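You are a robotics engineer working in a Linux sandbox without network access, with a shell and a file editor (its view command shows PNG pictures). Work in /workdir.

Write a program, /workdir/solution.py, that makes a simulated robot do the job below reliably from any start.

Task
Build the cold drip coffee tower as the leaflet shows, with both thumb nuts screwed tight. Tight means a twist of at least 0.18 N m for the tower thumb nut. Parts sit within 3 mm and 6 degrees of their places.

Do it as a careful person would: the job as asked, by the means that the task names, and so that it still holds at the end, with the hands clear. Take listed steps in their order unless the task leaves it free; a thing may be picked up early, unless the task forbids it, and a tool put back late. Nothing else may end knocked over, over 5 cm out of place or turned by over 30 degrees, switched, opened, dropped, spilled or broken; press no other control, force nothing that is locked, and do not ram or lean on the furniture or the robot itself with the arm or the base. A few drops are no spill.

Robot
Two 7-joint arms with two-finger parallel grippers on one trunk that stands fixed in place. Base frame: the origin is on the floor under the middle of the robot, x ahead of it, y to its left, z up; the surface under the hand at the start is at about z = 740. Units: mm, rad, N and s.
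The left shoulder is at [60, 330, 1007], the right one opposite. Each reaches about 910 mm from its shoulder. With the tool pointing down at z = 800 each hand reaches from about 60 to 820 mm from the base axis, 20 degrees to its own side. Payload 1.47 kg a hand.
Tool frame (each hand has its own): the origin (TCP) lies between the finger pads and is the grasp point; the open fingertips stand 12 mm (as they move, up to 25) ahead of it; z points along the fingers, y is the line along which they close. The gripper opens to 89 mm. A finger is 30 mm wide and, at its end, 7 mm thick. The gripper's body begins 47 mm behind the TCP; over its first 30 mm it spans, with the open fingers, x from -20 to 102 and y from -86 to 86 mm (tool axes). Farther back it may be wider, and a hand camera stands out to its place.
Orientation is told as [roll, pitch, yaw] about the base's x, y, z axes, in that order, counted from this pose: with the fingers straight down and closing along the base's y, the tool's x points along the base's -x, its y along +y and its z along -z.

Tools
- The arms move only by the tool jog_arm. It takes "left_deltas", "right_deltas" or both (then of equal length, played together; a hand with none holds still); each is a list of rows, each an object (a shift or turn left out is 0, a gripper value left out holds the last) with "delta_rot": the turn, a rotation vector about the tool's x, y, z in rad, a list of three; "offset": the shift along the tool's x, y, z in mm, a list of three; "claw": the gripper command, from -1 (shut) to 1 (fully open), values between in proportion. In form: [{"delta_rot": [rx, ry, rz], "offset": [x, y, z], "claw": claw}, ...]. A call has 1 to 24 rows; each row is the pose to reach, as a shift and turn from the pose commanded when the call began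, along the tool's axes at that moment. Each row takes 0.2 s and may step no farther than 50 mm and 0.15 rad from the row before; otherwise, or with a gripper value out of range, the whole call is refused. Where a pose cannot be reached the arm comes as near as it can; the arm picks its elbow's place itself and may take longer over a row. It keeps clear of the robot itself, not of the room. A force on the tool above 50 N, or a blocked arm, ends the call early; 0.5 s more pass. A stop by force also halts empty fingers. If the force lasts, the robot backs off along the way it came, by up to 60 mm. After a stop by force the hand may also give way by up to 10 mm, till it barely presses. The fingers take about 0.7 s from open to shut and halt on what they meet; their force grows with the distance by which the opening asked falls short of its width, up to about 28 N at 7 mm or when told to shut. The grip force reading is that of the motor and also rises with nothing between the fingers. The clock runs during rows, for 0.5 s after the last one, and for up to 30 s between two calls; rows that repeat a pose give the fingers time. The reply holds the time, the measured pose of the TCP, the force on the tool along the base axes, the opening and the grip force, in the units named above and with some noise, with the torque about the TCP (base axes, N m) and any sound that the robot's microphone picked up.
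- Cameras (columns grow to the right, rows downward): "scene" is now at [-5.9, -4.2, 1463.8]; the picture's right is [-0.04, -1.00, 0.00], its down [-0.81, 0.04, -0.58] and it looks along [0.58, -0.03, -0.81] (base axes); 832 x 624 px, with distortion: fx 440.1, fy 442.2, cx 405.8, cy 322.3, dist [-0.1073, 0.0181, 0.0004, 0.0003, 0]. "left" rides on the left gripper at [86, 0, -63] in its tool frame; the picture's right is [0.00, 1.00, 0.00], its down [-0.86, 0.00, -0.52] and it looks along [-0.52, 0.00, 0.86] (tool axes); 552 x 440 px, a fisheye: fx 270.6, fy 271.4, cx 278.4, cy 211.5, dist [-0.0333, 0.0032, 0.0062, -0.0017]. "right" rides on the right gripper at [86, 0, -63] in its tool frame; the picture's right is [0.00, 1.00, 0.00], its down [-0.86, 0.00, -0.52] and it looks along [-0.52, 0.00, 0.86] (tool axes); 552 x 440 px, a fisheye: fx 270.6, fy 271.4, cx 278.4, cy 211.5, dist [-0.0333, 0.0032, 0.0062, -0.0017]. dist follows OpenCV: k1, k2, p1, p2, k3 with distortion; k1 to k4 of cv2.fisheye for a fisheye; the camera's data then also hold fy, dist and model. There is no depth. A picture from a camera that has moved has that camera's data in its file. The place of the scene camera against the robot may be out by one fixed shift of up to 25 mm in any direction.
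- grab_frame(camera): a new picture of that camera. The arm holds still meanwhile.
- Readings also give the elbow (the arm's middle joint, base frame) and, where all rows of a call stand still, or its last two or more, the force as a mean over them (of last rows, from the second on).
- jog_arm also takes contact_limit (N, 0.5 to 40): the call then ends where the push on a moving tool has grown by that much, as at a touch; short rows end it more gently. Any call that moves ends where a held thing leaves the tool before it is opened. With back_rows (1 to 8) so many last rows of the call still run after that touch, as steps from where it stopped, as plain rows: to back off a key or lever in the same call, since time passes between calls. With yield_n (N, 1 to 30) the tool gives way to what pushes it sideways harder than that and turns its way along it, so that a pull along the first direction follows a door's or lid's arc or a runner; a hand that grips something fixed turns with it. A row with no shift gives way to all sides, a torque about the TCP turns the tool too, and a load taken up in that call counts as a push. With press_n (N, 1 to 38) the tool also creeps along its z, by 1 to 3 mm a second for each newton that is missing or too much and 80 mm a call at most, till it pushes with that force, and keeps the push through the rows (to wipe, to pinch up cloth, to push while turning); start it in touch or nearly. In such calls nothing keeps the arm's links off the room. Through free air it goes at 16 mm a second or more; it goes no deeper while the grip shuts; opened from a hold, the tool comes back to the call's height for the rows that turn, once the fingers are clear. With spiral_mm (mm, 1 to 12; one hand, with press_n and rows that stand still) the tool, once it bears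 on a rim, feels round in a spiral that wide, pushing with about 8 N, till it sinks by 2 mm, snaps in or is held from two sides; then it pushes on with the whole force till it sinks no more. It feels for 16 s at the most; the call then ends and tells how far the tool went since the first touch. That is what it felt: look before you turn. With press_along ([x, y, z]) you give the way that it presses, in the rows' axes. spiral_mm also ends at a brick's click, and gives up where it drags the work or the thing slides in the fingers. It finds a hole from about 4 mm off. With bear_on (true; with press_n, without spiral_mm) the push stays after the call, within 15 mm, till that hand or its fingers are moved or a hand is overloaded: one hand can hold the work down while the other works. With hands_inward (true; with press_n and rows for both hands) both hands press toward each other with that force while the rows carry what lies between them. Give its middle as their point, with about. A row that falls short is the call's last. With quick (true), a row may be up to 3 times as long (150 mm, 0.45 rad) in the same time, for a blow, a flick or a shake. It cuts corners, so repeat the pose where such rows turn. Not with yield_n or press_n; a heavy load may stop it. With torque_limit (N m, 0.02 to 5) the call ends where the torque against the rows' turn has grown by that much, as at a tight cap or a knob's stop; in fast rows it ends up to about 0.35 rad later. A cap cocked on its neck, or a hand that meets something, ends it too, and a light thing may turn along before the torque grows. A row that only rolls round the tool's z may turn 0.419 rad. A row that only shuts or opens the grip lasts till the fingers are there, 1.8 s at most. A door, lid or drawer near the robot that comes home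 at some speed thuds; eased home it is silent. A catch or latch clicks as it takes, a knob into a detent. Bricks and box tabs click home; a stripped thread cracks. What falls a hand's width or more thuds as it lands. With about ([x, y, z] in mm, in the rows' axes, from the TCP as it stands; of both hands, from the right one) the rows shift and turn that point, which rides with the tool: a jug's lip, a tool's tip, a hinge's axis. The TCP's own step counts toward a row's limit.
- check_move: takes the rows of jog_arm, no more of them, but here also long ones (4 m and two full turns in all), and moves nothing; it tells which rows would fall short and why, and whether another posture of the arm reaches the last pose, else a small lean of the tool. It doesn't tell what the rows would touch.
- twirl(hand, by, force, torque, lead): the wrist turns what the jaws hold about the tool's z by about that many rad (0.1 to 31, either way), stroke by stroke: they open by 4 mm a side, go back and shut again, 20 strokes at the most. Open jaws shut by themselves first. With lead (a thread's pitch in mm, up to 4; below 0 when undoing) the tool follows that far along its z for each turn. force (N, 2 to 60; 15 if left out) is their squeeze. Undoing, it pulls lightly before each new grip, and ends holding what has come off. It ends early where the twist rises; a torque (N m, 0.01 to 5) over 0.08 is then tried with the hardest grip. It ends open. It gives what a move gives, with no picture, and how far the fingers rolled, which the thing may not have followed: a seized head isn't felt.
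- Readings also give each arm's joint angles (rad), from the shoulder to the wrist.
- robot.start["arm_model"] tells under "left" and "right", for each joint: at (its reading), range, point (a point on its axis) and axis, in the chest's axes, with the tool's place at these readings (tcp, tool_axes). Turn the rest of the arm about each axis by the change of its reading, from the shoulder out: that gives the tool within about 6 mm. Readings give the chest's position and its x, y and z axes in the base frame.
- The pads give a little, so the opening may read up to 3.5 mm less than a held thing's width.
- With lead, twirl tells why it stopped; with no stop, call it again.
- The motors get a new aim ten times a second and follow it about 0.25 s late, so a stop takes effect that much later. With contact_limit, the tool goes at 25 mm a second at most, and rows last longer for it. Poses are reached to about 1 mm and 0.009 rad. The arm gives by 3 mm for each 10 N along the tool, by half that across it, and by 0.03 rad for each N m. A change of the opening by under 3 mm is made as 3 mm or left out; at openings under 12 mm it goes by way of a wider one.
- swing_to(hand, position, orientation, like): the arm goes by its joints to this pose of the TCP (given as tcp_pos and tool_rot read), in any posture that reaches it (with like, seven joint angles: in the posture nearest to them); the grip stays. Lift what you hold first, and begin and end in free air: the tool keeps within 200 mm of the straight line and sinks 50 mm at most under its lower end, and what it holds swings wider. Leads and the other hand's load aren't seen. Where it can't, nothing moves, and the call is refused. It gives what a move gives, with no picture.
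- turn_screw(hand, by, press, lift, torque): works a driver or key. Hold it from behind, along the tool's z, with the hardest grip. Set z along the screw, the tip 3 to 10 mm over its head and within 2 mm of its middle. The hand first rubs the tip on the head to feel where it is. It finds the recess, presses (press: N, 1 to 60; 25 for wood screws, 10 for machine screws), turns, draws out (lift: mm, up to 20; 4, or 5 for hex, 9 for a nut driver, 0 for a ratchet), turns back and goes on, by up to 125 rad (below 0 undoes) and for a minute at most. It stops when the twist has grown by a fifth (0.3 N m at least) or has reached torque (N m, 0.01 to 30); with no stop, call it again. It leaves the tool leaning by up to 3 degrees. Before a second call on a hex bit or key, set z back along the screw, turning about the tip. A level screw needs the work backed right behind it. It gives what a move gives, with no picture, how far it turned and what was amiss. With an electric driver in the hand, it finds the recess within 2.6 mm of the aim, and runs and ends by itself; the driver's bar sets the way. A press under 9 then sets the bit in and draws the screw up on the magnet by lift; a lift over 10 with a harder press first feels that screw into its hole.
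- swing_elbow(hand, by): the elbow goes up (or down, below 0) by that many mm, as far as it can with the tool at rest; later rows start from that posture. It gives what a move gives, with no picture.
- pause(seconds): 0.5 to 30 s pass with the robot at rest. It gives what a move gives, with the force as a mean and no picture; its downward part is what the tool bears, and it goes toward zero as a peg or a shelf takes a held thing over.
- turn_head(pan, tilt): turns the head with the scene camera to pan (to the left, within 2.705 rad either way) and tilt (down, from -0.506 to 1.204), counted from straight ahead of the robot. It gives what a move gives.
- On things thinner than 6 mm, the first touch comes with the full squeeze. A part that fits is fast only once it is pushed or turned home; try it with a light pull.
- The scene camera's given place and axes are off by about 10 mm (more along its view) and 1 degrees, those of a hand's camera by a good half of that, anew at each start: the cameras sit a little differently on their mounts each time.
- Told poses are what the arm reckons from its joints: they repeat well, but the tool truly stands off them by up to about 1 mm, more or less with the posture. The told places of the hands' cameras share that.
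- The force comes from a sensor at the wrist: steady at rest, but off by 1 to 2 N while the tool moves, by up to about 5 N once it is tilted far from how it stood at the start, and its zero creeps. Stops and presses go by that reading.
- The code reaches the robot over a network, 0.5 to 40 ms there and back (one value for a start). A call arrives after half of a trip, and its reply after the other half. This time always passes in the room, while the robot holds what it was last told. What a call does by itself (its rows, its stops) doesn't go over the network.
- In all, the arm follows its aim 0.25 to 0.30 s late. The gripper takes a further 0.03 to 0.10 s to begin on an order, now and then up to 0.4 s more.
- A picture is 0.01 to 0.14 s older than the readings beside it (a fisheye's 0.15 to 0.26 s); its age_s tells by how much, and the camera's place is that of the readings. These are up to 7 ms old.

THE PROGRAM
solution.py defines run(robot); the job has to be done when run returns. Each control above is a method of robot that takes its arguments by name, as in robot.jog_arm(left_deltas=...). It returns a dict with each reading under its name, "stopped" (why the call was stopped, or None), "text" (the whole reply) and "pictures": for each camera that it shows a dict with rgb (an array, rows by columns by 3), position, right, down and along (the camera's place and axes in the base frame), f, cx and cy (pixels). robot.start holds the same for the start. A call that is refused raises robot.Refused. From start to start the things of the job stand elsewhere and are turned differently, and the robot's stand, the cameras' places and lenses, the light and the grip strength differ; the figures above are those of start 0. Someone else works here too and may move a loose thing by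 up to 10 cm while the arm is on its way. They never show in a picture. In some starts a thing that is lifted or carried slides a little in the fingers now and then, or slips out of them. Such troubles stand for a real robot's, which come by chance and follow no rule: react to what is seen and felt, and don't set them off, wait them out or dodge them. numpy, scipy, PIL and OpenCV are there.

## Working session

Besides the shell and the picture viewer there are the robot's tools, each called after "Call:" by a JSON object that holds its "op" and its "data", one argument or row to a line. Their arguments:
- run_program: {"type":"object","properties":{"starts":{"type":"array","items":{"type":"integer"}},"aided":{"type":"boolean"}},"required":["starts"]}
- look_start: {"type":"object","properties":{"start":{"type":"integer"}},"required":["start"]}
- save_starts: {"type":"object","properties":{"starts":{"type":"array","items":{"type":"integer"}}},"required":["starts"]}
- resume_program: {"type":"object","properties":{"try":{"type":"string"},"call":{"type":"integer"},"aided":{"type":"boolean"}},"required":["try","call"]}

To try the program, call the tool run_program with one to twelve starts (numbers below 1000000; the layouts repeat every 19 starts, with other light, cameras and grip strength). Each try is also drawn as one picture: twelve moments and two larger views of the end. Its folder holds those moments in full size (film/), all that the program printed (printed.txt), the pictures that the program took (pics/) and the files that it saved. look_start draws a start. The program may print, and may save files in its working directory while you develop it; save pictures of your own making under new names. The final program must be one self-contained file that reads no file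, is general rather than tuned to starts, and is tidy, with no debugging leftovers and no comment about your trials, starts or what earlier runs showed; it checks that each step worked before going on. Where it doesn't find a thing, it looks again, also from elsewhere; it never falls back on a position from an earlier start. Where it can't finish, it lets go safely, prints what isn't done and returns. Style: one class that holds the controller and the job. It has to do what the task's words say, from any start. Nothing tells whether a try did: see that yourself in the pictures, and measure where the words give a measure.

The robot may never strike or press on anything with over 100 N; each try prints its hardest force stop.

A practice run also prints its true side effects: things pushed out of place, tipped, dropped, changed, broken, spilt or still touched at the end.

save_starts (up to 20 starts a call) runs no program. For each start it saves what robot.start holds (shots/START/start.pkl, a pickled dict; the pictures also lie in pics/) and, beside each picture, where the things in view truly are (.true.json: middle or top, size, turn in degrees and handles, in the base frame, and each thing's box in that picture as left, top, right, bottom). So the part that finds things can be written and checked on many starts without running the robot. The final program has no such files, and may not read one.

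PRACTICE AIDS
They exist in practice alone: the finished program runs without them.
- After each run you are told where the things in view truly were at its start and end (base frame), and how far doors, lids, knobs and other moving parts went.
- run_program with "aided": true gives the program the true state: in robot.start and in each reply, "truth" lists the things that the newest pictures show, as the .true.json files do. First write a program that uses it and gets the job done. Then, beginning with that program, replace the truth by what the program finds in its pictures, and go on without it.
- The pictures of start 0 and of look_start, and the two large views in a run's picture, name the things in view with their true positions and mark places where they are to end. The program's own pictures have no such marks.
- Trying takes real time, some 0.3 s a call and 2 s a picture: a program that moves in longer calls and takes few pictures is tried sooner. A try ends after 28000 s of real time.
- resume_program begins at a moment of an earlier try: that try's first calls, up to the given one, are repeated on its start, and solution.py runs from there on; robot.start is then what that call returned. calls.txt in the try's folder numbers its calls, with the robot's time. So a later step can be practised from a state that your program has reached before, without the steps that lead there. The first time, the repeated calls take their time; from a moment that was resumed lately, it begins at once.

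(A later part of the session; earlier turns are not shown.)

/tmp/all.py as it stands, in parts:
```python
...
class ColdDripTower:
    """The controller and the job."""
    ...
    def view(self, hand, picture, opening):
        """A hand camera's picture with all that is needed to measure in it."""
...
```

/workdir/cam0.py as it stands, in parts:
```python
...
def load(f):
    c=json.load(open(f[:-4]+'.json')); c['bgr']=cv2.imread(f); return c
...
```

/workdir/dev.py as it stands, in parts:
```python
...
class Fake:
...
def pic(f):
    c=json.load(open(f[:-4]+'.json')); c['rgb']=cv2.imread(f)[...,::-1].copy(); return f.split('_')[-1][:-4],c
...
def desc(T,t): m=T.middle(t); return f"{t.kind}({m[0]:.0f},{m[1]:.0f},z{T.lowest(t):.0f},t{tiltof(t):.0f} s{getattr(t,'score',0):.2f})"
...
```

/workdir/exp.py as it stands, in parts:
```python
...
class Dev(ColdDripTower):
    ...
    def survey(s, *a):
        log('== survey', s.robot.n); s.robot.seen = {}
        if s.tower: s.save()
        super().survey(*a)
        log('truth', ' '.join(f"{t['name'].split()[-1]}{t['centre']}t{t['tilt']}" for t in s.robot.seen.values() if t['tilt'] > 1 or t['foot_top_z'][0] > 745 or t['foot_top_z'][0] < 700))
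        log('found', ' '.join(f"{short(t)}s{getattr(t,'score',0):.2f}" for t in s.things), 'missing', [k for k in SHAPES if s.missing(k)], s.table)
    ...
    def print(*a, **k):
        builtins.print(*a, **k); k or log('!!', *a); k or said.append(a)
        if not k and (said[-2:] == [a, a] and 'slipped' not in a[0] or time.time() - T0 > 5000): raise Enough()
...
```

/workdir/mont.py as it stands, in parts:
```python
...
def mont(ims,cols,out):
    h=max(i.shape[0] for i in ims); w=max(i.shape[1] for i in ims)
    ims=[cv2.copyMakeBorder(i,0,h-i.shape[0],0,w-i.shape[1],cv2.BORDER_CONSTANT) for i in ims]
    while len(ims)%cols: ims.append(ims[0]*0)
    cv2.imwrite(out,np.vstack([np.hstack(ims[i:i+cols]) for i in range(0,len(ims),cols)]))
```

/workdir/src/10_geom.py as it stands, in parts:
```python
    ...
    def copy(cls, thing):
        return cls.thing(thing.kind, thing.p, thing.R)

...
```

View /workdir/runs/026_start110/film.png

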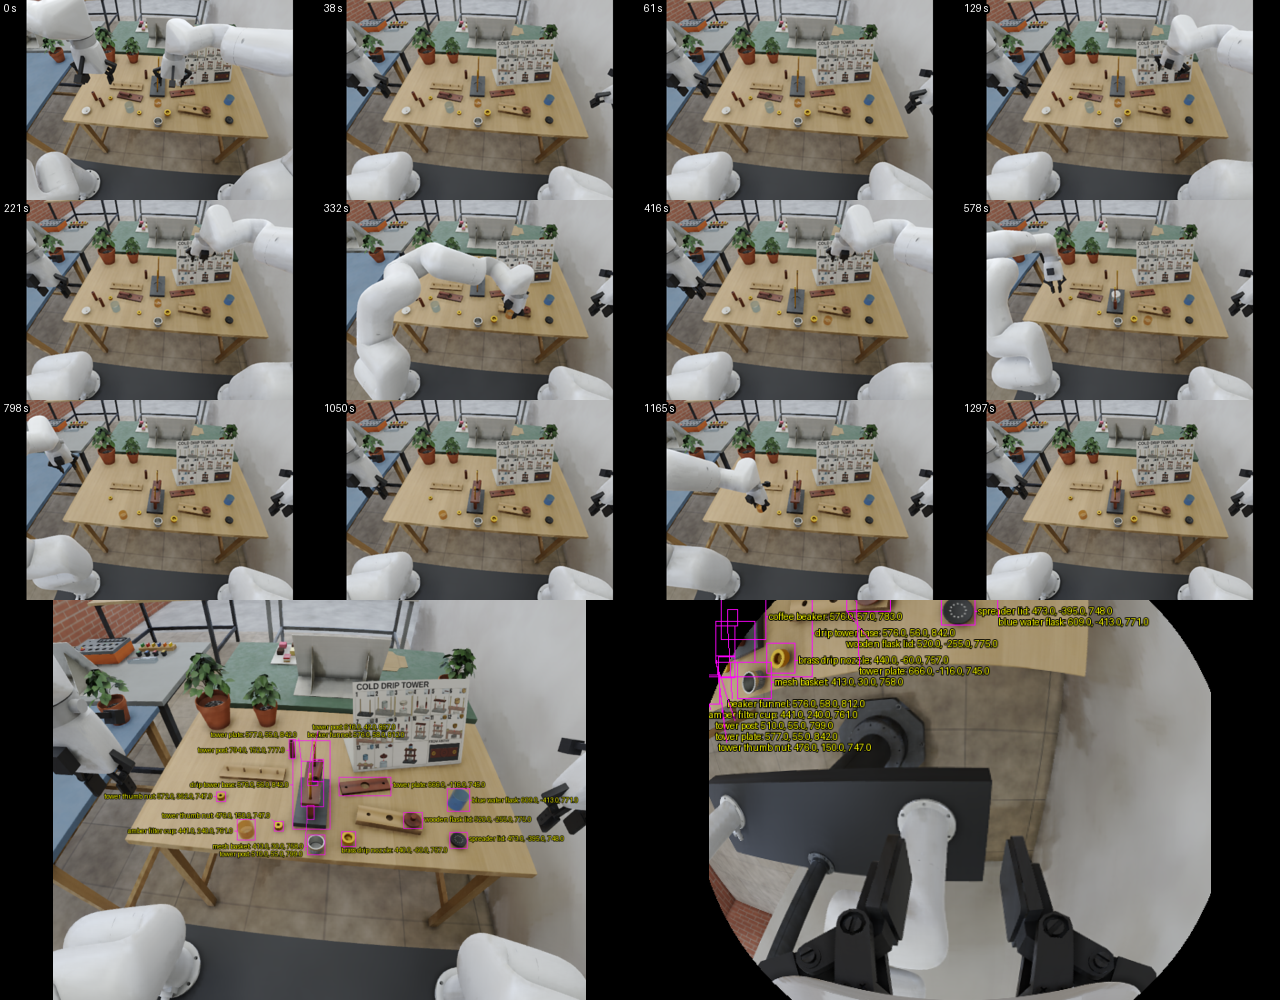

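```bash
cd /workdir && cat mont.py; ls runs/026_start110/pics | head -8; ls runs/026_start110/pics | wc -l; python - <<'EOF'
import json,glob
for f in sorted(glob.glob('runs/026_start110/pics/*.json')):
    if 'true' in f: continue
    d=json.load(open(f))
    print(f.split('/')[-1][:-5], [round(x) for x in d['position']], end=' | ')
EOF
```

```text
import cv2,glob,numpy as np,sys
def mont(ims,cols,out):
    h=max(i.shape[0] for i in ims); w=max(i.shape[1] for i in ims)
    ims=[cv2.copyMakeBorder(i,0,h-i.shape[0],0,w-i.shape[1],cv2.BORDER_CONSTANT) for i in ims]
    while len(ims)%cols: ims.append(ims[0]*0)
    cv2.imwrite(out,np.vstack([np.hstack(ims[i:i+cols]) for i in range(0,len(ims),cols)]))
000_left.json
000_left.png
000_right.json
000_right.png
000_scene.json
000_scene.png
007_left.json
007_left.png
428
000_left [297, 260, 1160] | 000_right [410, -23, 1056] | 000_scene [-1, 9, 1470] | 007_left [428, 471, 1141] | 010_left [641, 469, 1154] | 012_left [486, 386, 1122] | 015_left [671, 150, 1153] | 017_left [475, 122, 1131] | 020_left [379, 266, 1131] | 022_left [466, 208, 1156] | 025_left [428, 119, 1140] | 030_right [427, -470, 1142] | 032_right [639, -470, 1155] | 035_right [484, -386, 1125] | 037_right [669, -150, 1155] | 040_right [474, -120, 1131] | 042_right [377, -267, 1132] | 045_right [466, -208, 1157] | 047_right [426, -120, 1143] | 053_left [393, 570, 1077] | 055_left [610, 562, 1092] | 058_left [399, 449, 1054] | 060_left [640, 242, 1092] | 063_left [480, 184, 1064] | 065_left [356, 285, 1064] | 068_left [459, 269, 1094] | 070_left [393, 220, 1076] | 075_right [391, -571, 1077] | 077_right [609, -562, 1093] | 079_right [398, -448, 1055] | 082_right [639, -242, 1094] | 084_right [480, -184, 1064] | 086_right [355, -286, 1064] | 089_right [458, -269, 1096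] | 091_right [393, -220, 1078] | 098_right [538, 210, 900] | 103_left [428, 469, 1142] | 105_left [641, 470, 1154] | 107_left [487, 387, 1122] | 110_left [671, 150, 1154] | 112_left [476, 120, 1131] | 114_left [379, 267, 1130] | 116_left [467, 207, 1156] | 119_left [428, 120, 1142] | 123_right [427, -470, 1143] | 125_right [640, -470, 1155] | 127_right [485, -386, 1123] | 130_right [670, -150, 1153] | 132_right [474, -122, 1132] | 134_right [378, -267, 1132] | 136_right [466, -208, 1157] | 139_right [426, -121, 1143] | 146_left [543, -80, 918] | 153_left [501, -121, 917] | 159_left [502, -120, 883] | 168_left [611, -18, 921] | 174_left [501, -201, 918] | 181_left [502, -201, 882] | 188_left [581, -50, 998] | 200_left [427, 470, 1141] | 202_left [642, 470, 1153] | 204_left [486, 385, 1122] | 206_left [670, 149, 1155] | 209_left [475, 121, 1131] | 211_left [379, 267, 1130] | 213_left [467, 207, 1156] | 215_left [428, 120, 1141] | 219_right [427, -470, 1143] | 221_right [638, -470, 1154] | 223_right [486, -385, 1124] | 226_right [668, -150, 1155] | 228_right [475, -121, 1132] | 230_right [377, -266, 1131] | 232_right [466, -208, 1157] | 234_right [426, -120, 1143] | 241_left [559, 247, 929] | 247_left [648, 8, 1002] | 250_left [648, 8, 888] | 257_left [648, 9, 913] | 263_left [528, 438, 902] | 270_left [647, 8, 1002] | 272_left [648, 8, 910] | 277_left [648, 7, 933] | 284_left [669, 508, 884] | 291_left [588, 162, 1041] | 293_left [613, 123, 1041] | 295_left [616, 126, 1041] | 304_left [615, 126, 887] | 312_left [631, 420, 885] | 319_left [622, 188, 1043] | 321_left [667, 178, 1041] | 323_left [667, 179, 1028] | 333_left [667, 180, 872] | 340_left [615, 337, 897] | 348_left [678, 166, 1052] | 350_left [679, -54, 1050] | 352_left [678, 57, 1052] | 354_left [679, 55, 1039] |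 362_left [678, 56, 961] | 370_left [507, -190, 919] | 374_left [428, 471, 1142] | 376_left [641, 469, 1154] | 378_left [486, 386, 1123] | 380_left [671, 150, 1154] | 382_left [476, 122, 1131] | 384_left [379, 266, 1130] | 386_left [467, 208, 1156] | 388_left [428, 120, 1141] | 393_right [426, -470, 1143] | 395_right [640, -470, 1154] | 397_right [485, -386, 1124] | 399_right [669, -149, 1155] | 401_right [475, -120, 1133] | 403_right [377, -266, 1132] | 405_right [465, -208, 1157] | 407_right [426, -120, 1143] | 414_left [510, -188, 917] | 420_left [649, 8, 975] | 424_left [511, 192, 918] | 430_left [511, 192, 884] | 435_left [394, 570, 1076] | 438_left [610, 563, 1093] | 440_left [400, 448, 1054] | 442_left [640, 243, 1091] | 444_left [479, 183, 1064] | 446_left [356, 285, 1064] | 448_left [459, 270, 1094] | 450_left [393, 218, 1077] | 454_right [391, -570, 1077] | 456_right [609, -562, 1094] | 458_right [399, -447, 1055] | 460_right [639, -242, 1091] | 462_right [479, -184, 1065] | 464_right [355, -285, 1064] | 467_right [458, -269, 1095] | 469_right [392, -219, 1078] | 475_left [521, 207, 918] | 481_left [656, 23, 1037] | 485_left [519, 208, 917] | 492_left [519, 206, 883] | 497_left [433, 391, 1078] | 499_left [646, 400, 1088] | 501_left [543, 318, 1061] | 503_left [676, 81, 1088] | 505_left [460, 84, 1068] | 507_left [466, 164, 1091] | 509_left [432, 42, 1076] | 513_right [431, -391, 1079] | 515_right [645, -401, 1090] | 517_right [543, -316, 1062] | 519_right [675, -82, 1089] | 522_right [458, -85, 1068] | 524_right [466, -165, 1092] | 526_right [430, -42, 1078] | 530_left [428, 470, 1142] | 532_left [641, 470, 1153] | 534_left [487, 386, 1121] | 536_left [671, 151, 1154] | 538_left [475, 121, 1130] | 541_left [378, 266, 1130] | 543_left [468, 208, 1156] | 545_left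 [428, 120, 1140] | 549_right [426, -470, 1143] | 551_right [640, -470, 1155] | 553_right [485, -385, 1124] | 555_right [669, -150, 1156] | 557_right [474, -121, 1132] | 559_right [377, -267, 1131] | 561_right [467, -208, 1157] | 563_right [426, -120, 1142] | 570_left [521, 207, 918] | 576_left [656, 22, 1037] | 580_left [519, 207, 918] | 586_left [519, 207, 884] | 591_left [428, 470, 1142] | 593_left [640, 470, 1154] | 595_left [487, 386, 1122] | 597_left [671, 151, 1153] | 600_left [475, 121, 1130] | 602_left [379, 266, 1130] | 604_left [466, 208, 1156] | 606_left [428, 120, 1142] | 610_right [427, -470, 1142] | 612_right [640, -470, 1156] | 614_right [484, -386, 1124] | 616_right [669, -150, 1154] | 618_right [475, -120, 1132] | 620_right [376, -266, 1131] | 622_right [466, -208, 1157] | 624_right [427, -119, 1142] | 630_left [520, 206, 917] | 637_left [656, 23, 1036] | 641_left [520, 208, 919] | 647_left [520, 207, 883] | 652_left [392, 571, 1076] | 654_left [611, 563, 1091] | 656_left [399, 448, 1054] | 658_left [640, 242, 1092] | 660_left [480, 184, 1063] | 662_left [356, 285, 1063] | 664_left [459, 270, 1094] | 666_left [393, 218, 1076] | 670_right [392, -570, 1078] | 672_right [608, -562, 1093] | 675_right [398, -448, 1056] | 677_right [638, -242, 1094] | 679_right [479, -183, 1065] | 681_right [354, -285, 1065] | 683_right [458, -268, 1095] | 685_right [392, -220, 1078] | 691_left [521, 207, 918] | 697_left [658, 24, 1036] | 701_left [519, 208, 920] | 707_left [519, 208, 884] | 
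```

```bash
cd /workdir && cat > mm.py <<'EOF'
import sys,cv2,glob
from mont import mont
d=sys.argv[1]; cols=int(sys.argv[2]); ims=[]
for n in sys.argv[3:]:
    f=glob.glob(f'runs/{d}/pics/{int(n):03d}_*.png')[0]
    im=cv2.imread(f)[::-1,::-1].copy(); cv2.putText(im,n,(5,25),0,0.9,(0,255,255),2); ims.append(im)
mont(ims,cols,'pics/m.png')
EOF
python mm.py 026_start110 3 312 319 323 333 340 348 354 362 380
```

```text
(no output)
```

View /workdir/pics/m.png

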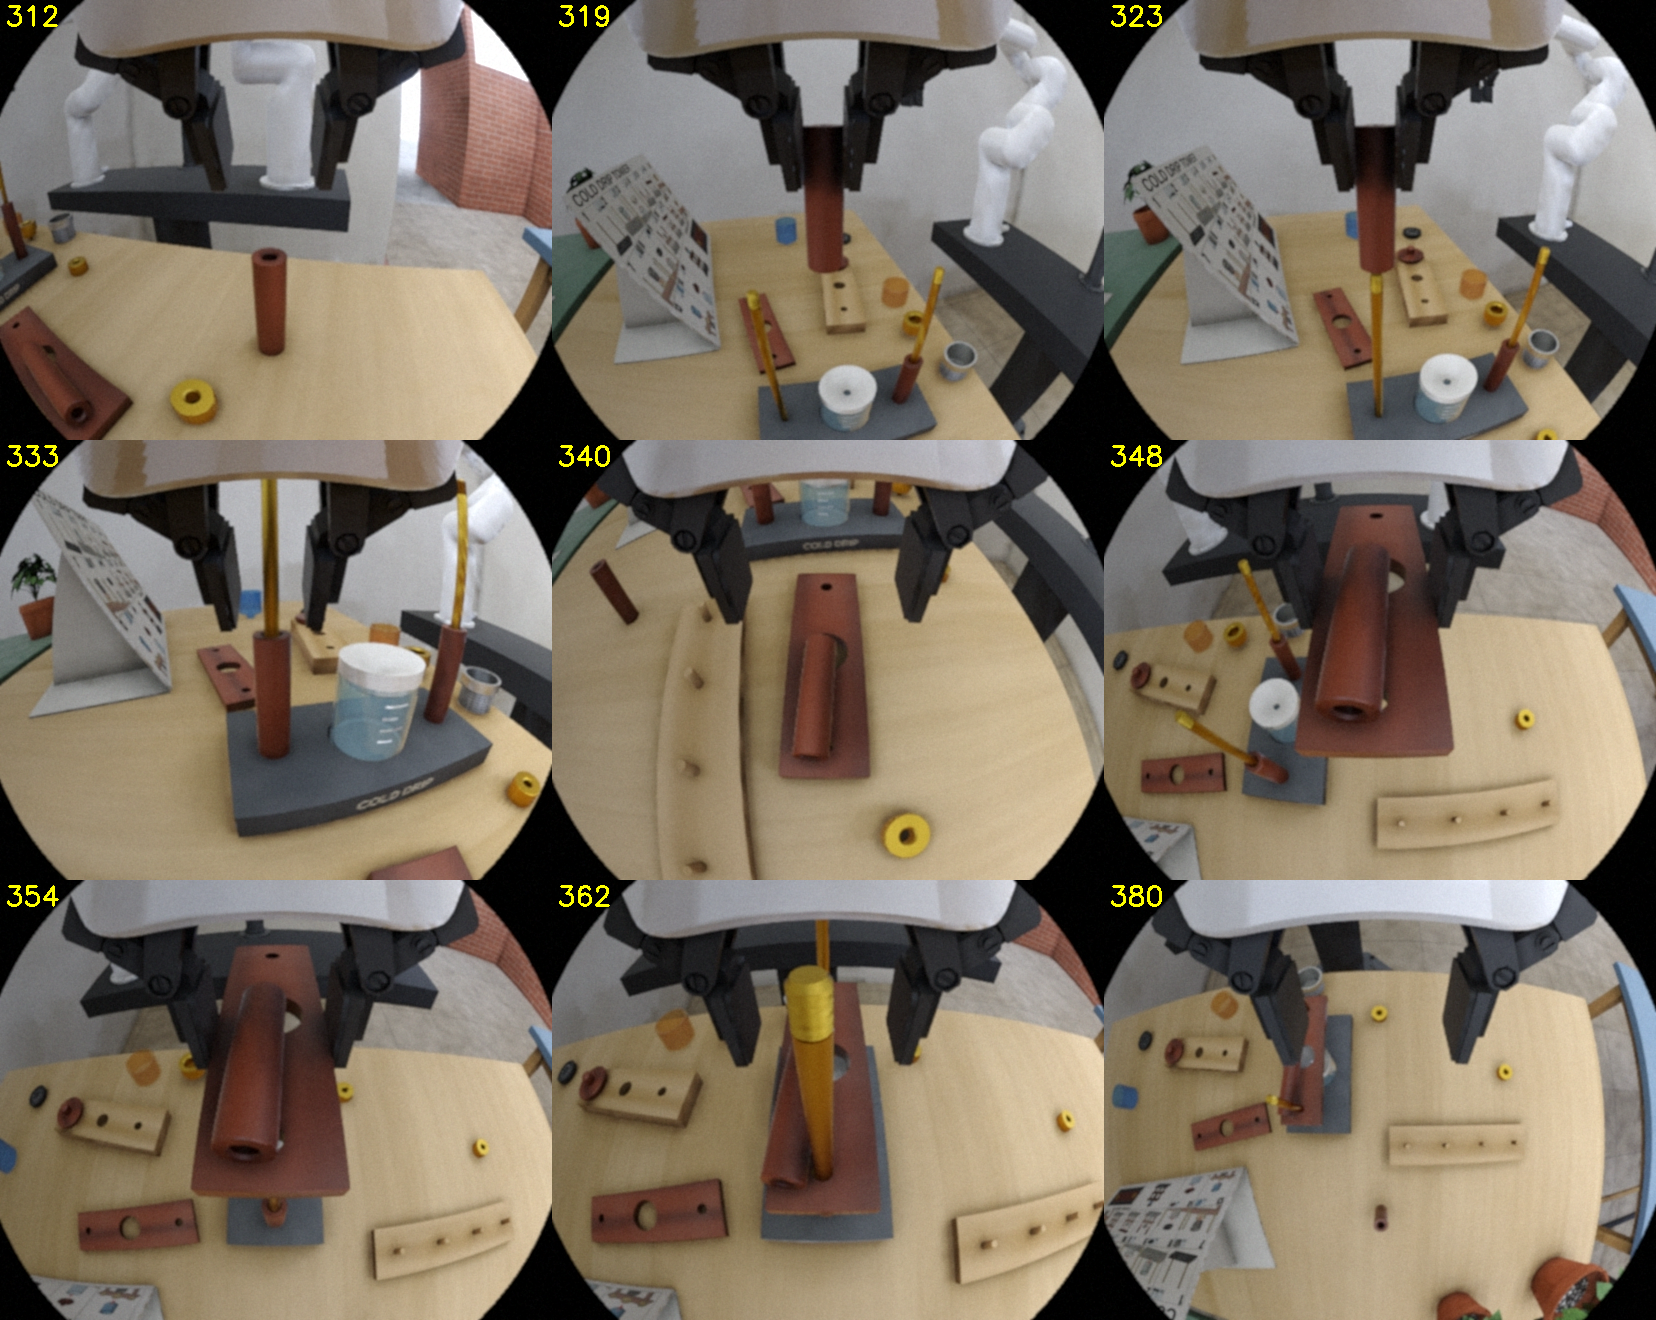

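```bash
cd /workdir && cat dev.py; cat t8.py; cat ov2.py; cat runs/026_start110/pics/007_left.json; ls runs/026_start110
```

```text
import glob,json,pickle,time,sys,os
src=''.join(open(f).read() for f in sorted(glob.glob('/workdir/src/*.py')))
exec(compile(src,'/tmp/all.py','exec')); open('/tmp/all.py','w').write(src)
from mont import mont
np.set_printoptions(precision=2,suppress=True,linewidth=200)
class Fake:
    def __init__(s,st): s.start=pickle.load(open(f'/workdir/shots/{st%19}/start.pkl','rb'))
def pic(f):
    c=json.load(open(f[:-4]+'.json')); c['rgb']=cv2.imread(f)[...,::-1].copy(); return f.split('_')[-1][:-4],c
DIRS=[f'runs/009_start{i}' for i in range(12)]+['runs/008_start14']
def load_survey(d,calib=True,skip=4,n=16):
    T=ColdDripTower(Fake(int(d.split('start')[-1])))
    V=[T.view(*pic(f),88.9) for f in sorted(glob.glob(d+'/pics/*.png'))[skip:skip+n]]
    if calib:
        for h in SIDE: T.calibrate(h,[v for v in V if v.hand==h])
    return T,V
def draw(T,v,things,sc=3,crop=None,occ=()):
    im=cv2.resize(v.rgb[...,::-1],None,fx=sc,fy=sc,interpolation=cv2.INTER_CUBIC); U=[]
    for t in things:
        P,_=T.outline(t,v.eye,3.0 if sc>1.9 else 4.0); P=P[~T.hidden(v.eye,P,[v.fingers]+[o for o in list(things)+list(occ) if o is not t],-0.2)]
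        for u in (T.project(v,P)+0.5)*sc-0.5: cv2.circle(im,tuple(np.round(u*16).astype(int).tolist()),12,(0,255,0),-1,cv2.LINE_AA,4); U.append(u)
    if crop:
        c=np.mean(U,0) if U else np.array(im.shape[1::-1])/2
        im=cv2.getRectSubPix(im,(crop,crop),(float(round(c[0])),float(round(c[1]))))
    return cv2.rotate(im,cv2.ROTATE_180)
AB={'amber filter cup':'cup','beaker funnel':'funnel','blue water flask':'flask','brass drip nozzle':'nozzle','coffee beaker':'beaker','drip tower base':'base','mesh basket':'basket','spreader lid':'spreader','tower plate':'plate','tower post':'post','tower thumb nut':'nut','wooden flask lid':'lid','drilled wooden block':'block'}
def truth(d):
    out=[]
    for t in json.load(open(d+'/truth.json'))['truth']:
        if t['name'] in AB and not any(o['kind']==AB[t['name']] and np.linalg.norm(np.subtract(o['centre'],t['centre']))<4 for o in out): out.append(dict(t,kind=AB[t['name']]))
    return out
def cached(d):
    f='/tmp/mount_'+d.split('/')[-1]+'.pkl'; T,V=load_survey(d,not os.path.exists(f))
    if not os.path.exists(f): pickle.dump((T.mount,T.features),open(f,'wb'))
    T.mount,T.features=pickle.load(open(f,'rb'))
    for v in V: T.aim(v,T.mount[v.hand])
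    return T,V
def from_truth(T,t):
    R=T.turn(UP*np.radians(t['yaw'])); return T.thing(t['kind'],np.array(t['centre'][:2]+[t['foot_top_z'][0]]),R)
def tiltof(t): return np.degrees(np.arccos(np.clip(t.R[2,2],-1,1)))
def desc(T,t): m=T.middle(t); return f"{t.kind}({m[0]:.0f},{m[1]:.0f},z{T.lowest(t):.0f},t{tiltof(t):.0f} s{getattr(t,'score',0):.2f})"
def compare(T,d):
    tr=truth(d); used=set(); msg=[]
    for t in tr:
        c=[(np.linalg.norm((T.middle(x)-t['centre'])[:2])+0.5*abs(T.lowest(x)-t['foot_top_z'][0]),i) for i,x in enumerate(T.things) if x.kind==t['kind']]
        e,i=min(c) if c else (999,-1)
        if e<(9 if t['tilt'] else 5) and (abs(tiltof(T.things[i])-t['tilt'])<8 or abs(180-tiltof(T.things[i])-t['tilt'])<8 and t['kind'] in REVERSIBLE): used.add(i)
        else: msg.append(f"MISS {t['kind']}{t['centre']}t{t['tilt']}")
    return msg,[x for i,x in enumerate(T.things) if i not in used]

def world(d):
    T=ColdDripTower(Fake(int(d.split('start')[-1]))); T.things,T.top,T.clutter=pickle.load(open('/tmp/things_'+d.split('/')[-1]+'.pkl','rb')); return T

def state(d,n=None):
    """Controller restored from a run's checkpoint (the first by default)."""
    ns=sorted(int(f.split('_')[-1][:-4]) for f in glob.glob(d+'/state_*.pkl')); n=n or ns[0]
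    st=pickle.load(open(f'{d}/state_{n}.pkl','rb')); T=ColdDripTower(Fake(int(d.split('start')[-1])))
    for k in ('mount','table','top','features'): setattr(T,k,st[k])
    T.mapped=True; T.clutter=pickle.load(open(d+'/clutter.pkl','rb')); T.arms={h:Record(**a) for h,a in st['arms'].items()}
    T.things=[Record(**t) for t in st['things']]; T.tower=[T.things[i] for i in st['tower']]
    for t in T.things: t.solids=SHAPES[t.kind].solids; t.sided=getattr(t,"sided",t.kind not in REVERSIBLE)
    T.pose=lambda h:T.sided(h,PARK); T.width=lambda h:40.; T.can_follow=lambda h,p:True
    return T
def views(T,d,nos):
    F=sorted(glob.glob(f'{d}/pics/*.png')); out=[]
    for n in nos:
        f=f'{d}/look_{n}.pkl'; out.append(T.view(*pic(F[2+n]),pickle.load(open(f,'rb'))['opening'] if os.path.exists(f) else 88.9))
    return out
from dev import *
for d in [DIRS[int(a)] for a in sys.argv[1:]] or DIRS:
    T,V=cached(d); t0=time.time()
    T.find(V); T.map_clutter(V)
    msg,extra=compare(T,d); w=min(T.things,key=lambda t:t.score)
    print(d[9:],f'{time.time()-t0:.0f}s',msg,[desc(T,x) for x in extra if x.kind not in('rack','block','nut')],[k for k in SHAPES if T.missing(k)],'worst',desc(T,w),flush=True)
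    pickle.dump((T.things,T.top,T.clutter),open('/tmp/things_'+d.split('/')[-1]+'.pkl','wb'))
from ov import *
d=glob.glob(f'runs/{sys.argv[1]}*')[0]; sc=float(sys.argv[2]); ims=[]
for n in map(int,sys.argv[3:]):
    T,v,part=looked(d,n); im=draw(T,v,T.things,sc); cv2.putText(im,f'{n} {part.kind}',(5,20),0,.6,(0,0,255),2); ims.append(im)
k=2 if sc>0.9 else 3
while len(ims)%k and len(ims)>k: ims.append(ims[0]*0)
cv2.imwrite('/tmp/o.png',np.vstack([np.hstack(ims[i:i+k]) for i in range(0,len(ims),k)]))
{"position": [428.0, 470.9, 1141.0], "right": [0.0039, -1.0, -0.0029], "down": [-0.955, -0.0045, 0.2966], "along": [-0.2966, 0.0017, -0.955], "f": 270.6, "cx": 278.4, "cy": 211.5, "fy": 271.4, "dist": [-0.0333, 0.0032, 0.0062, -0.0017], "model": "fisheye", "age_s": 0.218}calls.txt
film
film.png
pics
printed.txt
solution.py
```

```bash
cd /workdir && export OMP_NUM_THREADS=1 && cat > rp.py <<'EOF'
"""Replays a recorded survey: rp.replay(dir, first pic index) runs T.survey with sweeps fed from the pictures."""
from dev import *
def files(d): return sorted(glob.glob(d+'/pics/*.png'))[3:]
def no(f): return int(f.split('/')[-1].split('_')[0])
def feeder(T,d,first=0,opening=None):
    F=[f for f in files(d) if no(f)>=first]
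    def sweep(hand,shift):
        out=[]
        while F and F[0].endswith(hand+'.png') and len(out)<8:
            out.append(T.view(*pic(F.pop(0)),(opening or {}).get(hand,88.9)))
        print('sweep',hand,len(out),flush=True); return out
    T.sweep=sweep
def fresh(d):
    T=ColdDripTower(Fake(int(d.split('start')[-1]))); feeder(T,d); return T
def verbose(T):
    adopt=T.adopt
    def a(guesses,views,least):
        before=list(T.things); adopt(guesses,views,least)
        print(' adopt',least,' '.join(desc(T,t)+('*' if t in T.things else '') for t in sorted(guesses,key=lambda t:-t.score)[:30]),flush=True)
    T.adopt=a
EOF
cat > r1.py <<'EOF'
from rp import *
T=fresh('runs/026_start110'); verbose(T)
T.survey()
print([desc(T,t) for t in T.things], T.mount)
EOF
time python r1.py
```

```text
sweep left 8
sweep right 8
 adopt 0.38 plate(665,-115,z739,t0 s0.69)* base(711,58,z740,t0 s0.62)* block(526,-187,z739,t0 s0.58)* plate(600,235,z739,t0 s0.52)* rack(689,281,z740,t0 s0.52)* plate(659,-89,z738,t0 s0.40) rack(690,229,z740,t0 s0.36) block(533,-128,z739,t0 s0.34) plate(603,258,z740,t0 s0.32) plate(596,211,z740,t0 s0.31) rack(527,-187,z742,t0 s0.29) block(689,296,z740,t0 s0.27) block(689,259,z739,t0 s0.25) base(687,57,z740,t0 s0.24) base(734,59,z740,t0 s0.24) base(659,57,z740,t0 s0.20) rack(412,190,z739,t0 s0.14)
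 adopt 0.45 spreader(472,-395,z739,t0 s0.73)* nozzle(479,-20,z739,t0 s0.63)* nut(476,151,z740,t0 s0.61)* nut(572,362,z740,t0 s0.59)* post(794,153,z740,t0 s0.57)* lid(519,-254,z761,t0 s0.54)* basket(411,31,z740,t0 s0.51)* post(510,393,z740,t0 s0.51)* post(556,459,z740,t0 s0.51)* funnel(456,488,z740,t0 s0.49)* flask(608,-413,z740,t0 s0.47)* cup(548,44,z740,t0 s0.46)* beaker(495,212,z739,t0 s0.33) nut(480,-23,z740,t0 s0.25) lid(951,497,z740,t0 s0.19) nozzle(568,362,z740,t0 s0.18) nozzle(477,152,z740,t0 s0.16) lid(586,175,z750,t0 s0.16) post(947,530,z740,t0 s0.13)
 adopt 0.3 post(794,153,z740,t0 s0.56) post(510,393,z740,t0 s0.51) post(556,459,z740,t0 s0.51) beaker(495,212,z739,t0 s0.33)* post(617,272,z750,t90 s0.26) beaker(871,625,z740,t89 s0.22) post(657,-166,z748,t92 s0.22) post(573,192,z748,t92 s0.20) post(682,-160,z749,t92 s0.20) post(512,-263,z760,t93 s0.20) post(603,185,z748,t93 s0.16) post(943,487,z739,t91 s0.15) beaker(496,213,z740,t90 s0.12)
 adopt 0.38 post(510,393,z751,t0 s0.40) post(794,153,z751,t0 s0.39) post(556,459,z751,t0 s0.33) post(794,153,z762,t0 s0.30) post(555,459,z762,t0 s0.30) post(511,393,z762,t0 s0.30) post(947,535,z762,t0 s0.16) post(947,534,z751,t0 s0.13)
sweep left 8
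sweep right 8
 adopt 0.38 
 adopt 0.3 post(510,393,z740,t0 s0.65) post(556,458,z740,t0 s0.59) post(794,154,z740,t0 s0.46) post(826,-432,z751,t92 s0.38)* post(826,-433,z750,t92 s0.37) post(816,-388,z752,t89 s0.36) post(616,272,z749,t92 s0.29) post(658,-167,z747,t86 s0.24) post(682,-160,z748,t88 s0.20) post(821,148,z740,t90 s0.20) post(575,191,z748,t93 s0.20) post(942,486,z738,t92 s0.18) post(511,-264,z758,t95 s0.15)
 adopt 0.38 
['plate(665,-115,z740,t0 s0.69)', 'base(711,58,z740,t0 s0.62)', 'block(527,-187,z740,t0 s0.58)', 'plate(600,235,z740,t0 s0.52)', 'rack(690,281,z740,t0 s0.52)', 'spreader(472,-395,z740,t0 s0.73)', 'nozzle(479,-20,z740,t0 s0.63)', 'nut(476,151,z740,t0 s0.61)', 'nut(572,362,z740,t0 s0.59)', 'post(793,153,z740,t0 s0.57)', 'lid(519,-254,z762,t0 s0.54)', 'basket(412,31,z740,t0 s0.51)', 'post(510,393,z740,t0 s0.51)', 'post(556,458,z740,t0 s0.51)', 'funnel(457,488,z740,t0 s0.49)', 'flask(608,-413,z740,t0 s0.47)', 'cup(548,44,z740,t0 s0.46)', 'beaker(495,212,z740,t0 s0.33)', 'post(826,-432,z752,t90 s0.38)'] {'left': array([ 0.  , -0.02, -0.01, -2.63, -0.03, -6.86]), 'right': array([-0.01, -0.01,  0.01,  2.13, -0.91,  5.65])}
real	1m4.737s
user	1m4.578s
sys	0m0.591s
```

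```bash
cd /workdir && cat > ls_pics.py <<'EOF'
import json,glob,sys
out=[]
for f in sorted(glob.glob(f'runs/{sys.argv[1]}/pics/*.json'),key=lambda f:int(f.split('/')[-1].split('_')[0])):
    if 'true' in f: continue
    n=int(f.split('/')[-1].split('_')[0])
    if not int(sys.argv[2])<=n<=int(sys.argv[3]): continue
    d=json.load(open(f)); out.append(f"{n}{f.split('_')[-1][0]}"+','.join(str(round(x)) for x in d['position']))
print(' '.join(out))
EOF
sed -i 's/def files(d): return sorted(glob.glob(d+.\/pics\/\*.png.))\[3:\]/def files(d): return sorted(glob.glob(d+"\/pics\/*.png"),key=no)[3:]/' rp.py
python ls_pics.py 026_start109 330 1200; echo; python ls_pics.py 026_start100 150 420
```

```text
331l527,34,1026 339l420,540,953 346l526,209,1108 348l541,165,1110 350l545,168,1097 362l382,55,956 368l688,137,953 376l409,217,953 382l388,-24,953 389l659,14,954 396l440,313,953 402l719,212,953 410l400,-88,951 416l517,372,952 422l520,373,913 428l427,470,1141 430l640,469,1154 432l486,385,1123 434l670,152,1152 436l475,120,1131 438l378,266,1131 440l466,209,1156 442l427,120,1141 446r428,-470,1142 448r642,-469,1154 450r486,-387,1123 452r672,-150,1154 455r476,-120,1132 457r379,-266,1131 459r468,-206,1157 461r429,-120,1143 467l527,306,952 474l553,158,1108 476l540,115,1109 478l540,116,1094 486l540,115,1025 493r587,-85,898 500r354,200,1054 502r572,180,1055 504r463,190,1055 507r464,191,1039 513r464,192,1046 520r389,171,900 527r466,105,1058 529r502,76,1058 531r502,77,1041 544r530,24,1059 550l546,228,900 558l554,158,1056 560l541,115,1056 562l540,114,1041 574l478,222,1056 581r497,-81,945 587r378,164,975 589r380,166,943 595r378,166,963 603l489,-203,960 609l574,90,1026 611l574,89,1034 650l574,88,1050 652l574,90,1034 694l531,-161,892 700l531,-162,856 705l392,570,1076 707l609,562,1092 709l398,449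,1054 711l640,242,1091 713l479,183,1063 715l355,286,1062 717l459,269,1095 719l392,219,1077 723r394,-570,1077 725r610,-562,1093 727r401,-447,1056 729r641,-242,1093 731r481,-183,1064 733r356,-286,1065 735r460,-268,1096 737r394,-220,1078 745l590,-61,960 751l540,-221,913 757l539,-220,880 762l428,470,1141 764l640,468,1154 766l484,386,1122 768l670,151,1153 770l475,121,1130 772l378,267,1130 775l466,207,1156 777l427,119,1140 781r429,-470,1142 783r641,-470,1156 785r487,-386,1123 787r670,-148,1155 789r477,-121,1132 791r379,-265,1132 793r468,-208,1156 795r430,-119,1142 801r566,-119,957 807r469,-47,1009 809r468,-47,994 816r468,-48,1009 821l431,392,1076 823l646,400,1088 825l542,317,1061 827l676,82,1088 829l459,83,1068 831l465,164,1089 833l431,41,1077 837r434,-392,1079 839r646,-400,1089 841r544,-316,1063 843r677,-82,1089 845r460,-85,1069 847r467,-164,1091 849r432,-42,1078 853l427,470,1142 855l640,470,1153 857l485,385,1122 859l670,151,1154 861l475,121,1130 863l378,266,1131 865l466,208,1155 868l428,119,1141 872r429,-469,1142 874r640,-472,1156 876r488,-385,1123 878r671,-149,1154 880r477,-121,1131 882r380,-266,1132 884r467,-207,1157 886r429,-120,1143 890l392,569,1074 892l610,562,1092 894l398,448,1054 896l638,242,1092 898l480,184,1063 900l356,284,1063 902l458,269,1094 904l392,219,1077 908r394,-570,1077 910r611,-561,1093 912r400,-448,1055 914r642,-242,1092 916r480,-182,1064 919r357,-286,1065 921r461,-268,1095 923r394,-219,1077 927l427,470,1141 929l640,470,1155 931l485,386,1123 933l670,150,1154 935l475,122,1130 937l377,266,1129 939l467,208,1155 941l426,119,1142 945r429,-469,1142 947r641,-469,1155 949r487,-384,1123 951r670,-149,1156 953r476,-121,1132 955r380,-266,1132 957r467,-207,1156 959r428,-119,1143 964l391,570,1075 966l610,563,1093 968l400,448,1052 970l639,243,1092 972l480,182,1063 974l355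,286,1063 976l459,269,1094 978l392,220,1076 982r394,-570,1078 984r611,-560,1093 986r400,-450,1055 988r641,-241,1092 990r481,-183,1065 992r357,-285,1064 994r460,-269,1095 996r394,-219,1078 1000l432,392,1078 1002l644,401,1089 1004l543,316,1061 1006l675,80,1088 1008l459,85,1068 1010l466,164,1090 1012l431,40,1077 1016r433,-392,1078 1018r647,-399,1090 1020r543,-317,1061 1023r676,-80,1089 1025r460,-84,1069 1027r468,-164,1091 1029r433,-42,1078 1033l392,570,1077 1035l609,562,1092 1037l398,449,1053 1039l638,241,1092 1041l479,184,1063 1043l355,285,1064 1045l458,268,1094 1047l392,220,1076 1051r393,-570,1077 1053r610,-563,1092 1055r402,-447,1055 1057r641,-243,1093 1059r481,-182,1065 1061r357,-285,1064 1063r461,-268,1095 1065r394,-220,1078 1069l432,392,1078 1071l645,399,1089 1073l542,318,1061 1076l676,82,1087 1078l459,84,1068 1080l465,164,1088 1082l431,43,1078 1086r433,-391,1079 1088r646,-401,1089 1090r544,-316,1061 1092r677,-81,1090 1094r460,-84,1070 1096r468,-164,1092 1098r433,-41,1078 1102l428,470,1141 1104l640,469,1153 1106l486,387,1122 1108l669,150,1153 1110l474,120,1131 1112l378,266,1130 1114l466,207,1155 1116l427,119,1141 1120r429,-470,1142 1122r641,-470,1157 1124r486,-385,1123 1126r672,-149,1154 1128r476,-120,1132 1130r380,-266,1131 1132r468,-207,1156 1134r428,-119,1143

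150r428,-120,1142 157l644,198,929 163l658,-62,968 166l658,-64,890 171l657,-64,912 178l565,58,904 185l658,-64,1002 187l658,-62,910 193l658,-64,934 200l649,528,896 209l533,45,1040 211l572,23,1040 213l573,25,1028 222l574,25,874 230l520,320,888 237l623,108,1041 240l666,95,1040 242l667,97,1027 251l666,96,874 258l541,558,898 267l610,91,1054 269l662,-6,1053 271l664,-6,1038 279l664,-5,958 286r568,-472,918 293r659,-63,977 295r656,-64,962 301r656,-64,983 308l542,-198,924 315l654,-79,1072 317l656,-80,1003 325l656,-79,1004 333r549,-346,905 343l428,470,1142 345l641,471,1154 348l487,386,1122 350l671,150,1154 352l476,121,1131 354l379,267,1130 356l466,207,1155 358l428,120,1142 362r428,-471,1142 364r640,-470,1154 366r485,-386,1124 368r670,-152,1155 371r475,-122,1133 373r377,-266,1131 375r467,-209,1157 377r427,-120,1143 384l681,116,934 391l414,-139,1090 393l448,-168,1090 395l447,-169,1074 404l448,-168,1004 412r611,199,946 420r625,-160,1039
```

View /workdir/runs/026_start109/film.png

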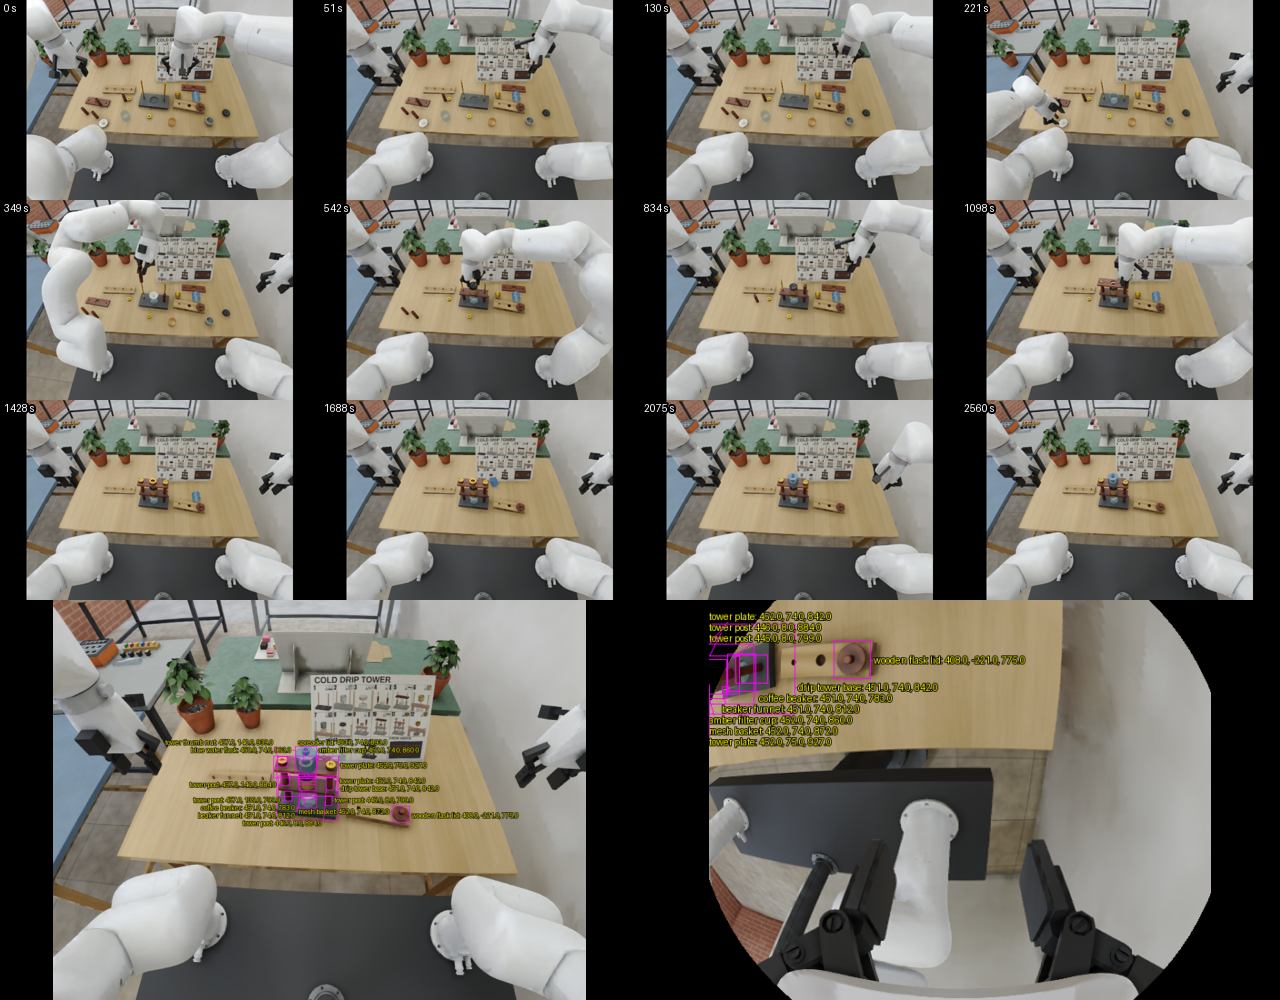

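```bash
cd /workdir && python mm.py 026_start109 3 603 609 650 694 700 745 751 757 801 807 809 816
```

```text
(no output)
```

View /workdir/pics/m.png

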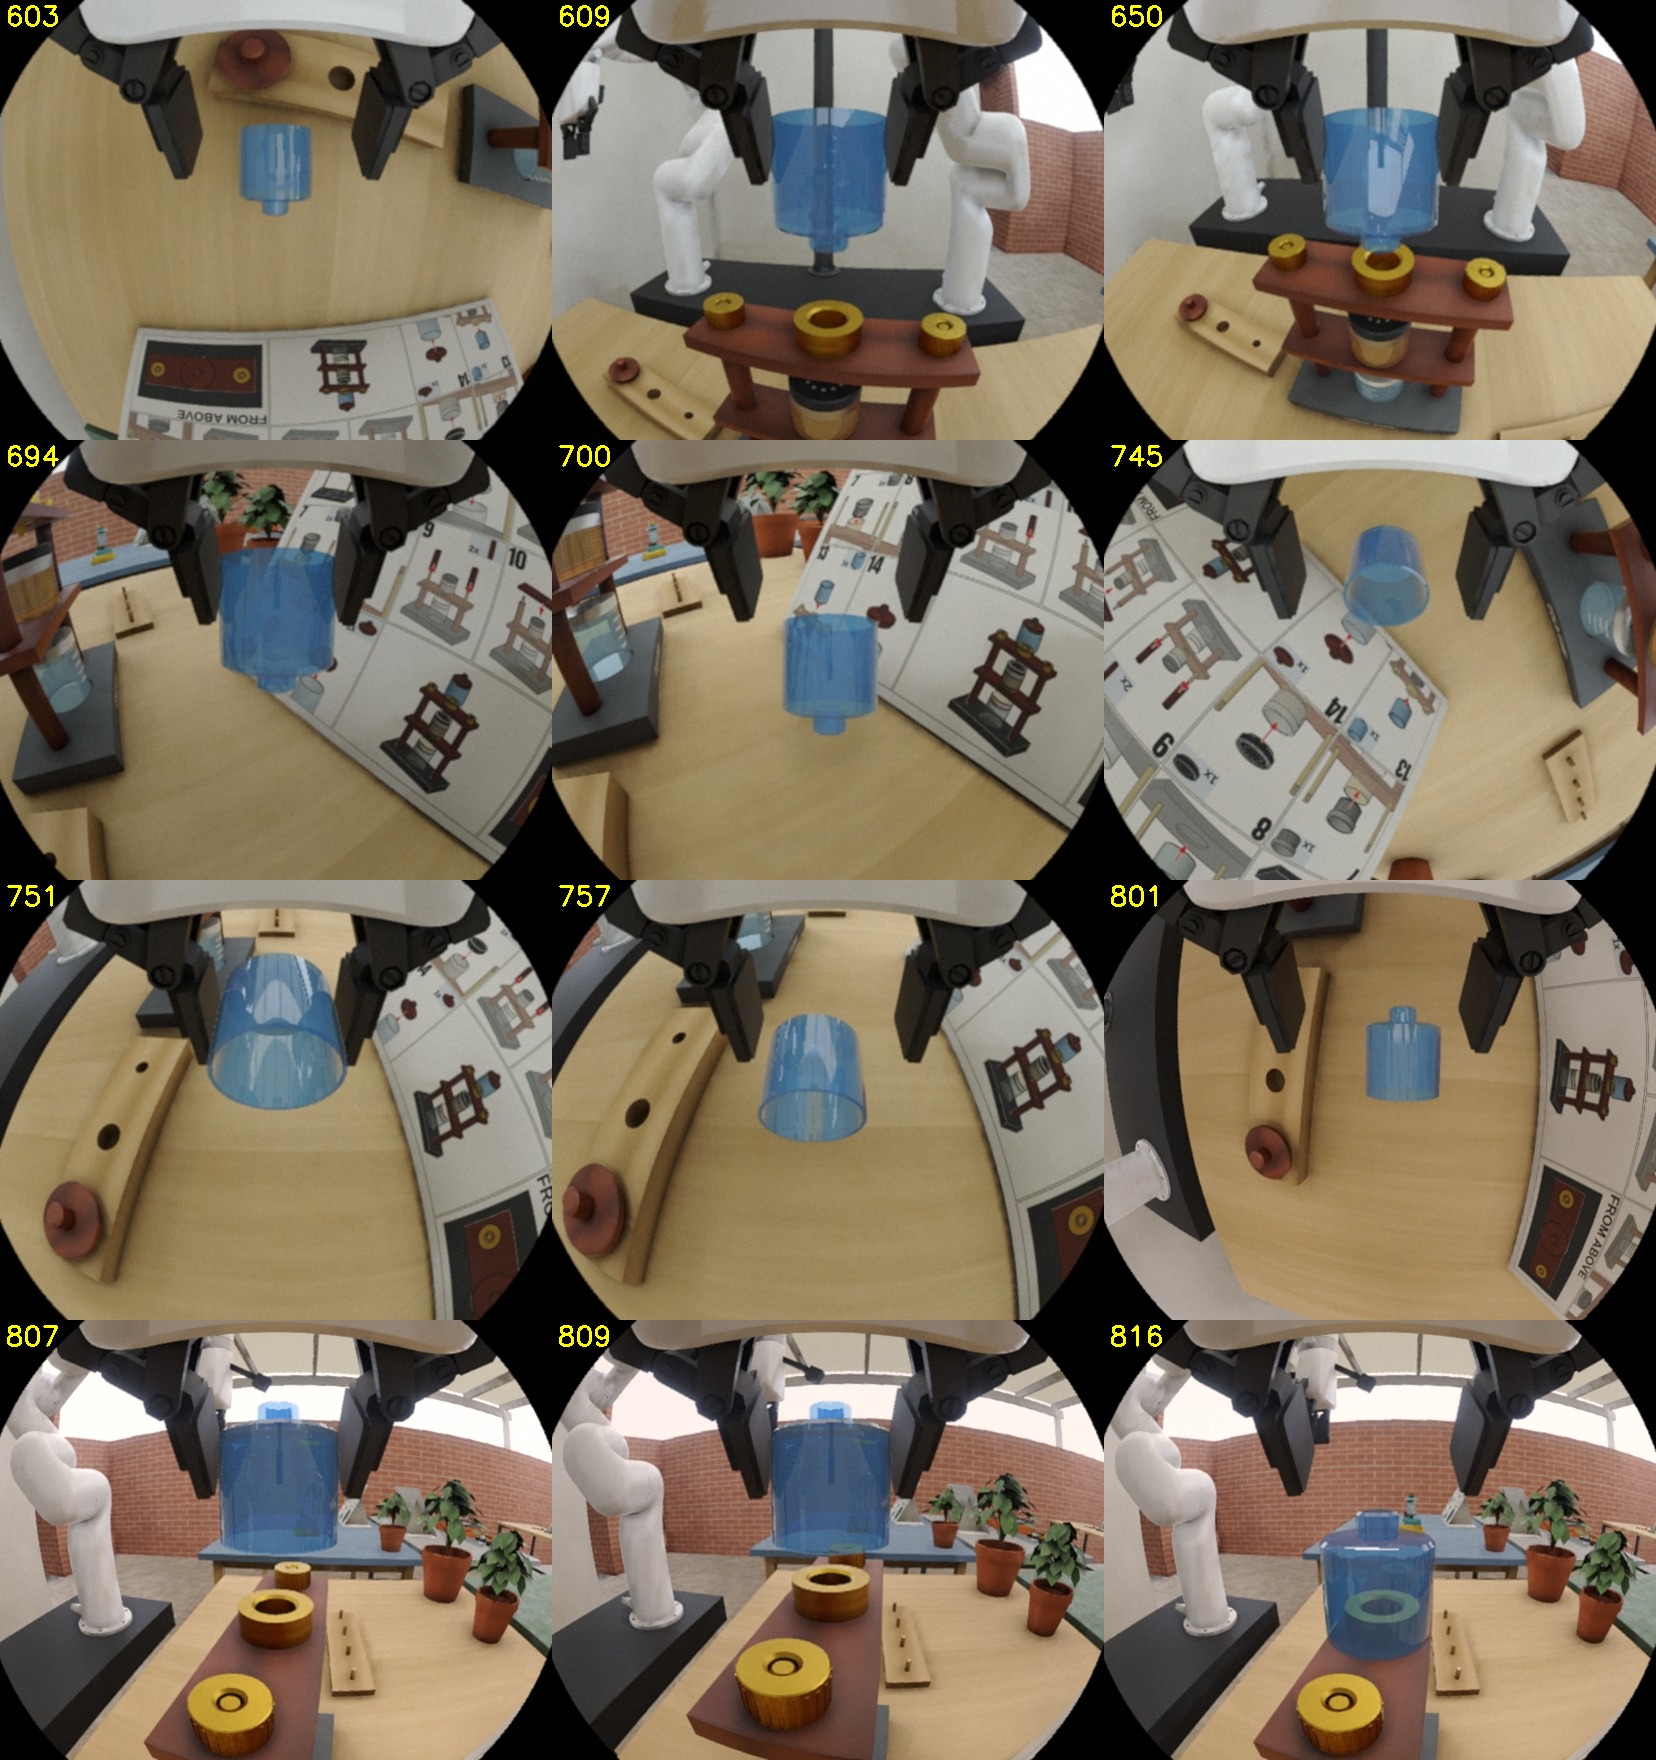

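```bash
cd /workdir && python mm.py 026_start100 3 325 333 348 350 369 371 384 404 420 2>&1 | tail -1; python mm.py 026_start100 3 325 333 348 350 368 371 384 404 420; sed -n 325,345p runs/026_start100/calls.txt
```

```text
IndexError: list index out of range
325 631.5 s jog_arm
326 631.5 s grab_frame
327 634.7 s jog_arm
328 634.7 s grab_frame
329 637.6 s jog_arm
330 637.6 s grab_frame
331 640.8 s jog_arm
332 640.8 s grab_frame
333 643.7 s jog_arm
334 643.7 s grab_frame
335 646.1 s jog_arm
336 647.1 s swing_to
337 677.1 s check_move
338 681.9 s jog_arm
339 683.1 s jog_arm
340 683.1 s grab_frame
341 684.2 s jog_arm
342 688.4 s jog_arm
343 689.8 s jog_arm
344 691.5 s jog_arm
345 696.1 s jog_arm
```

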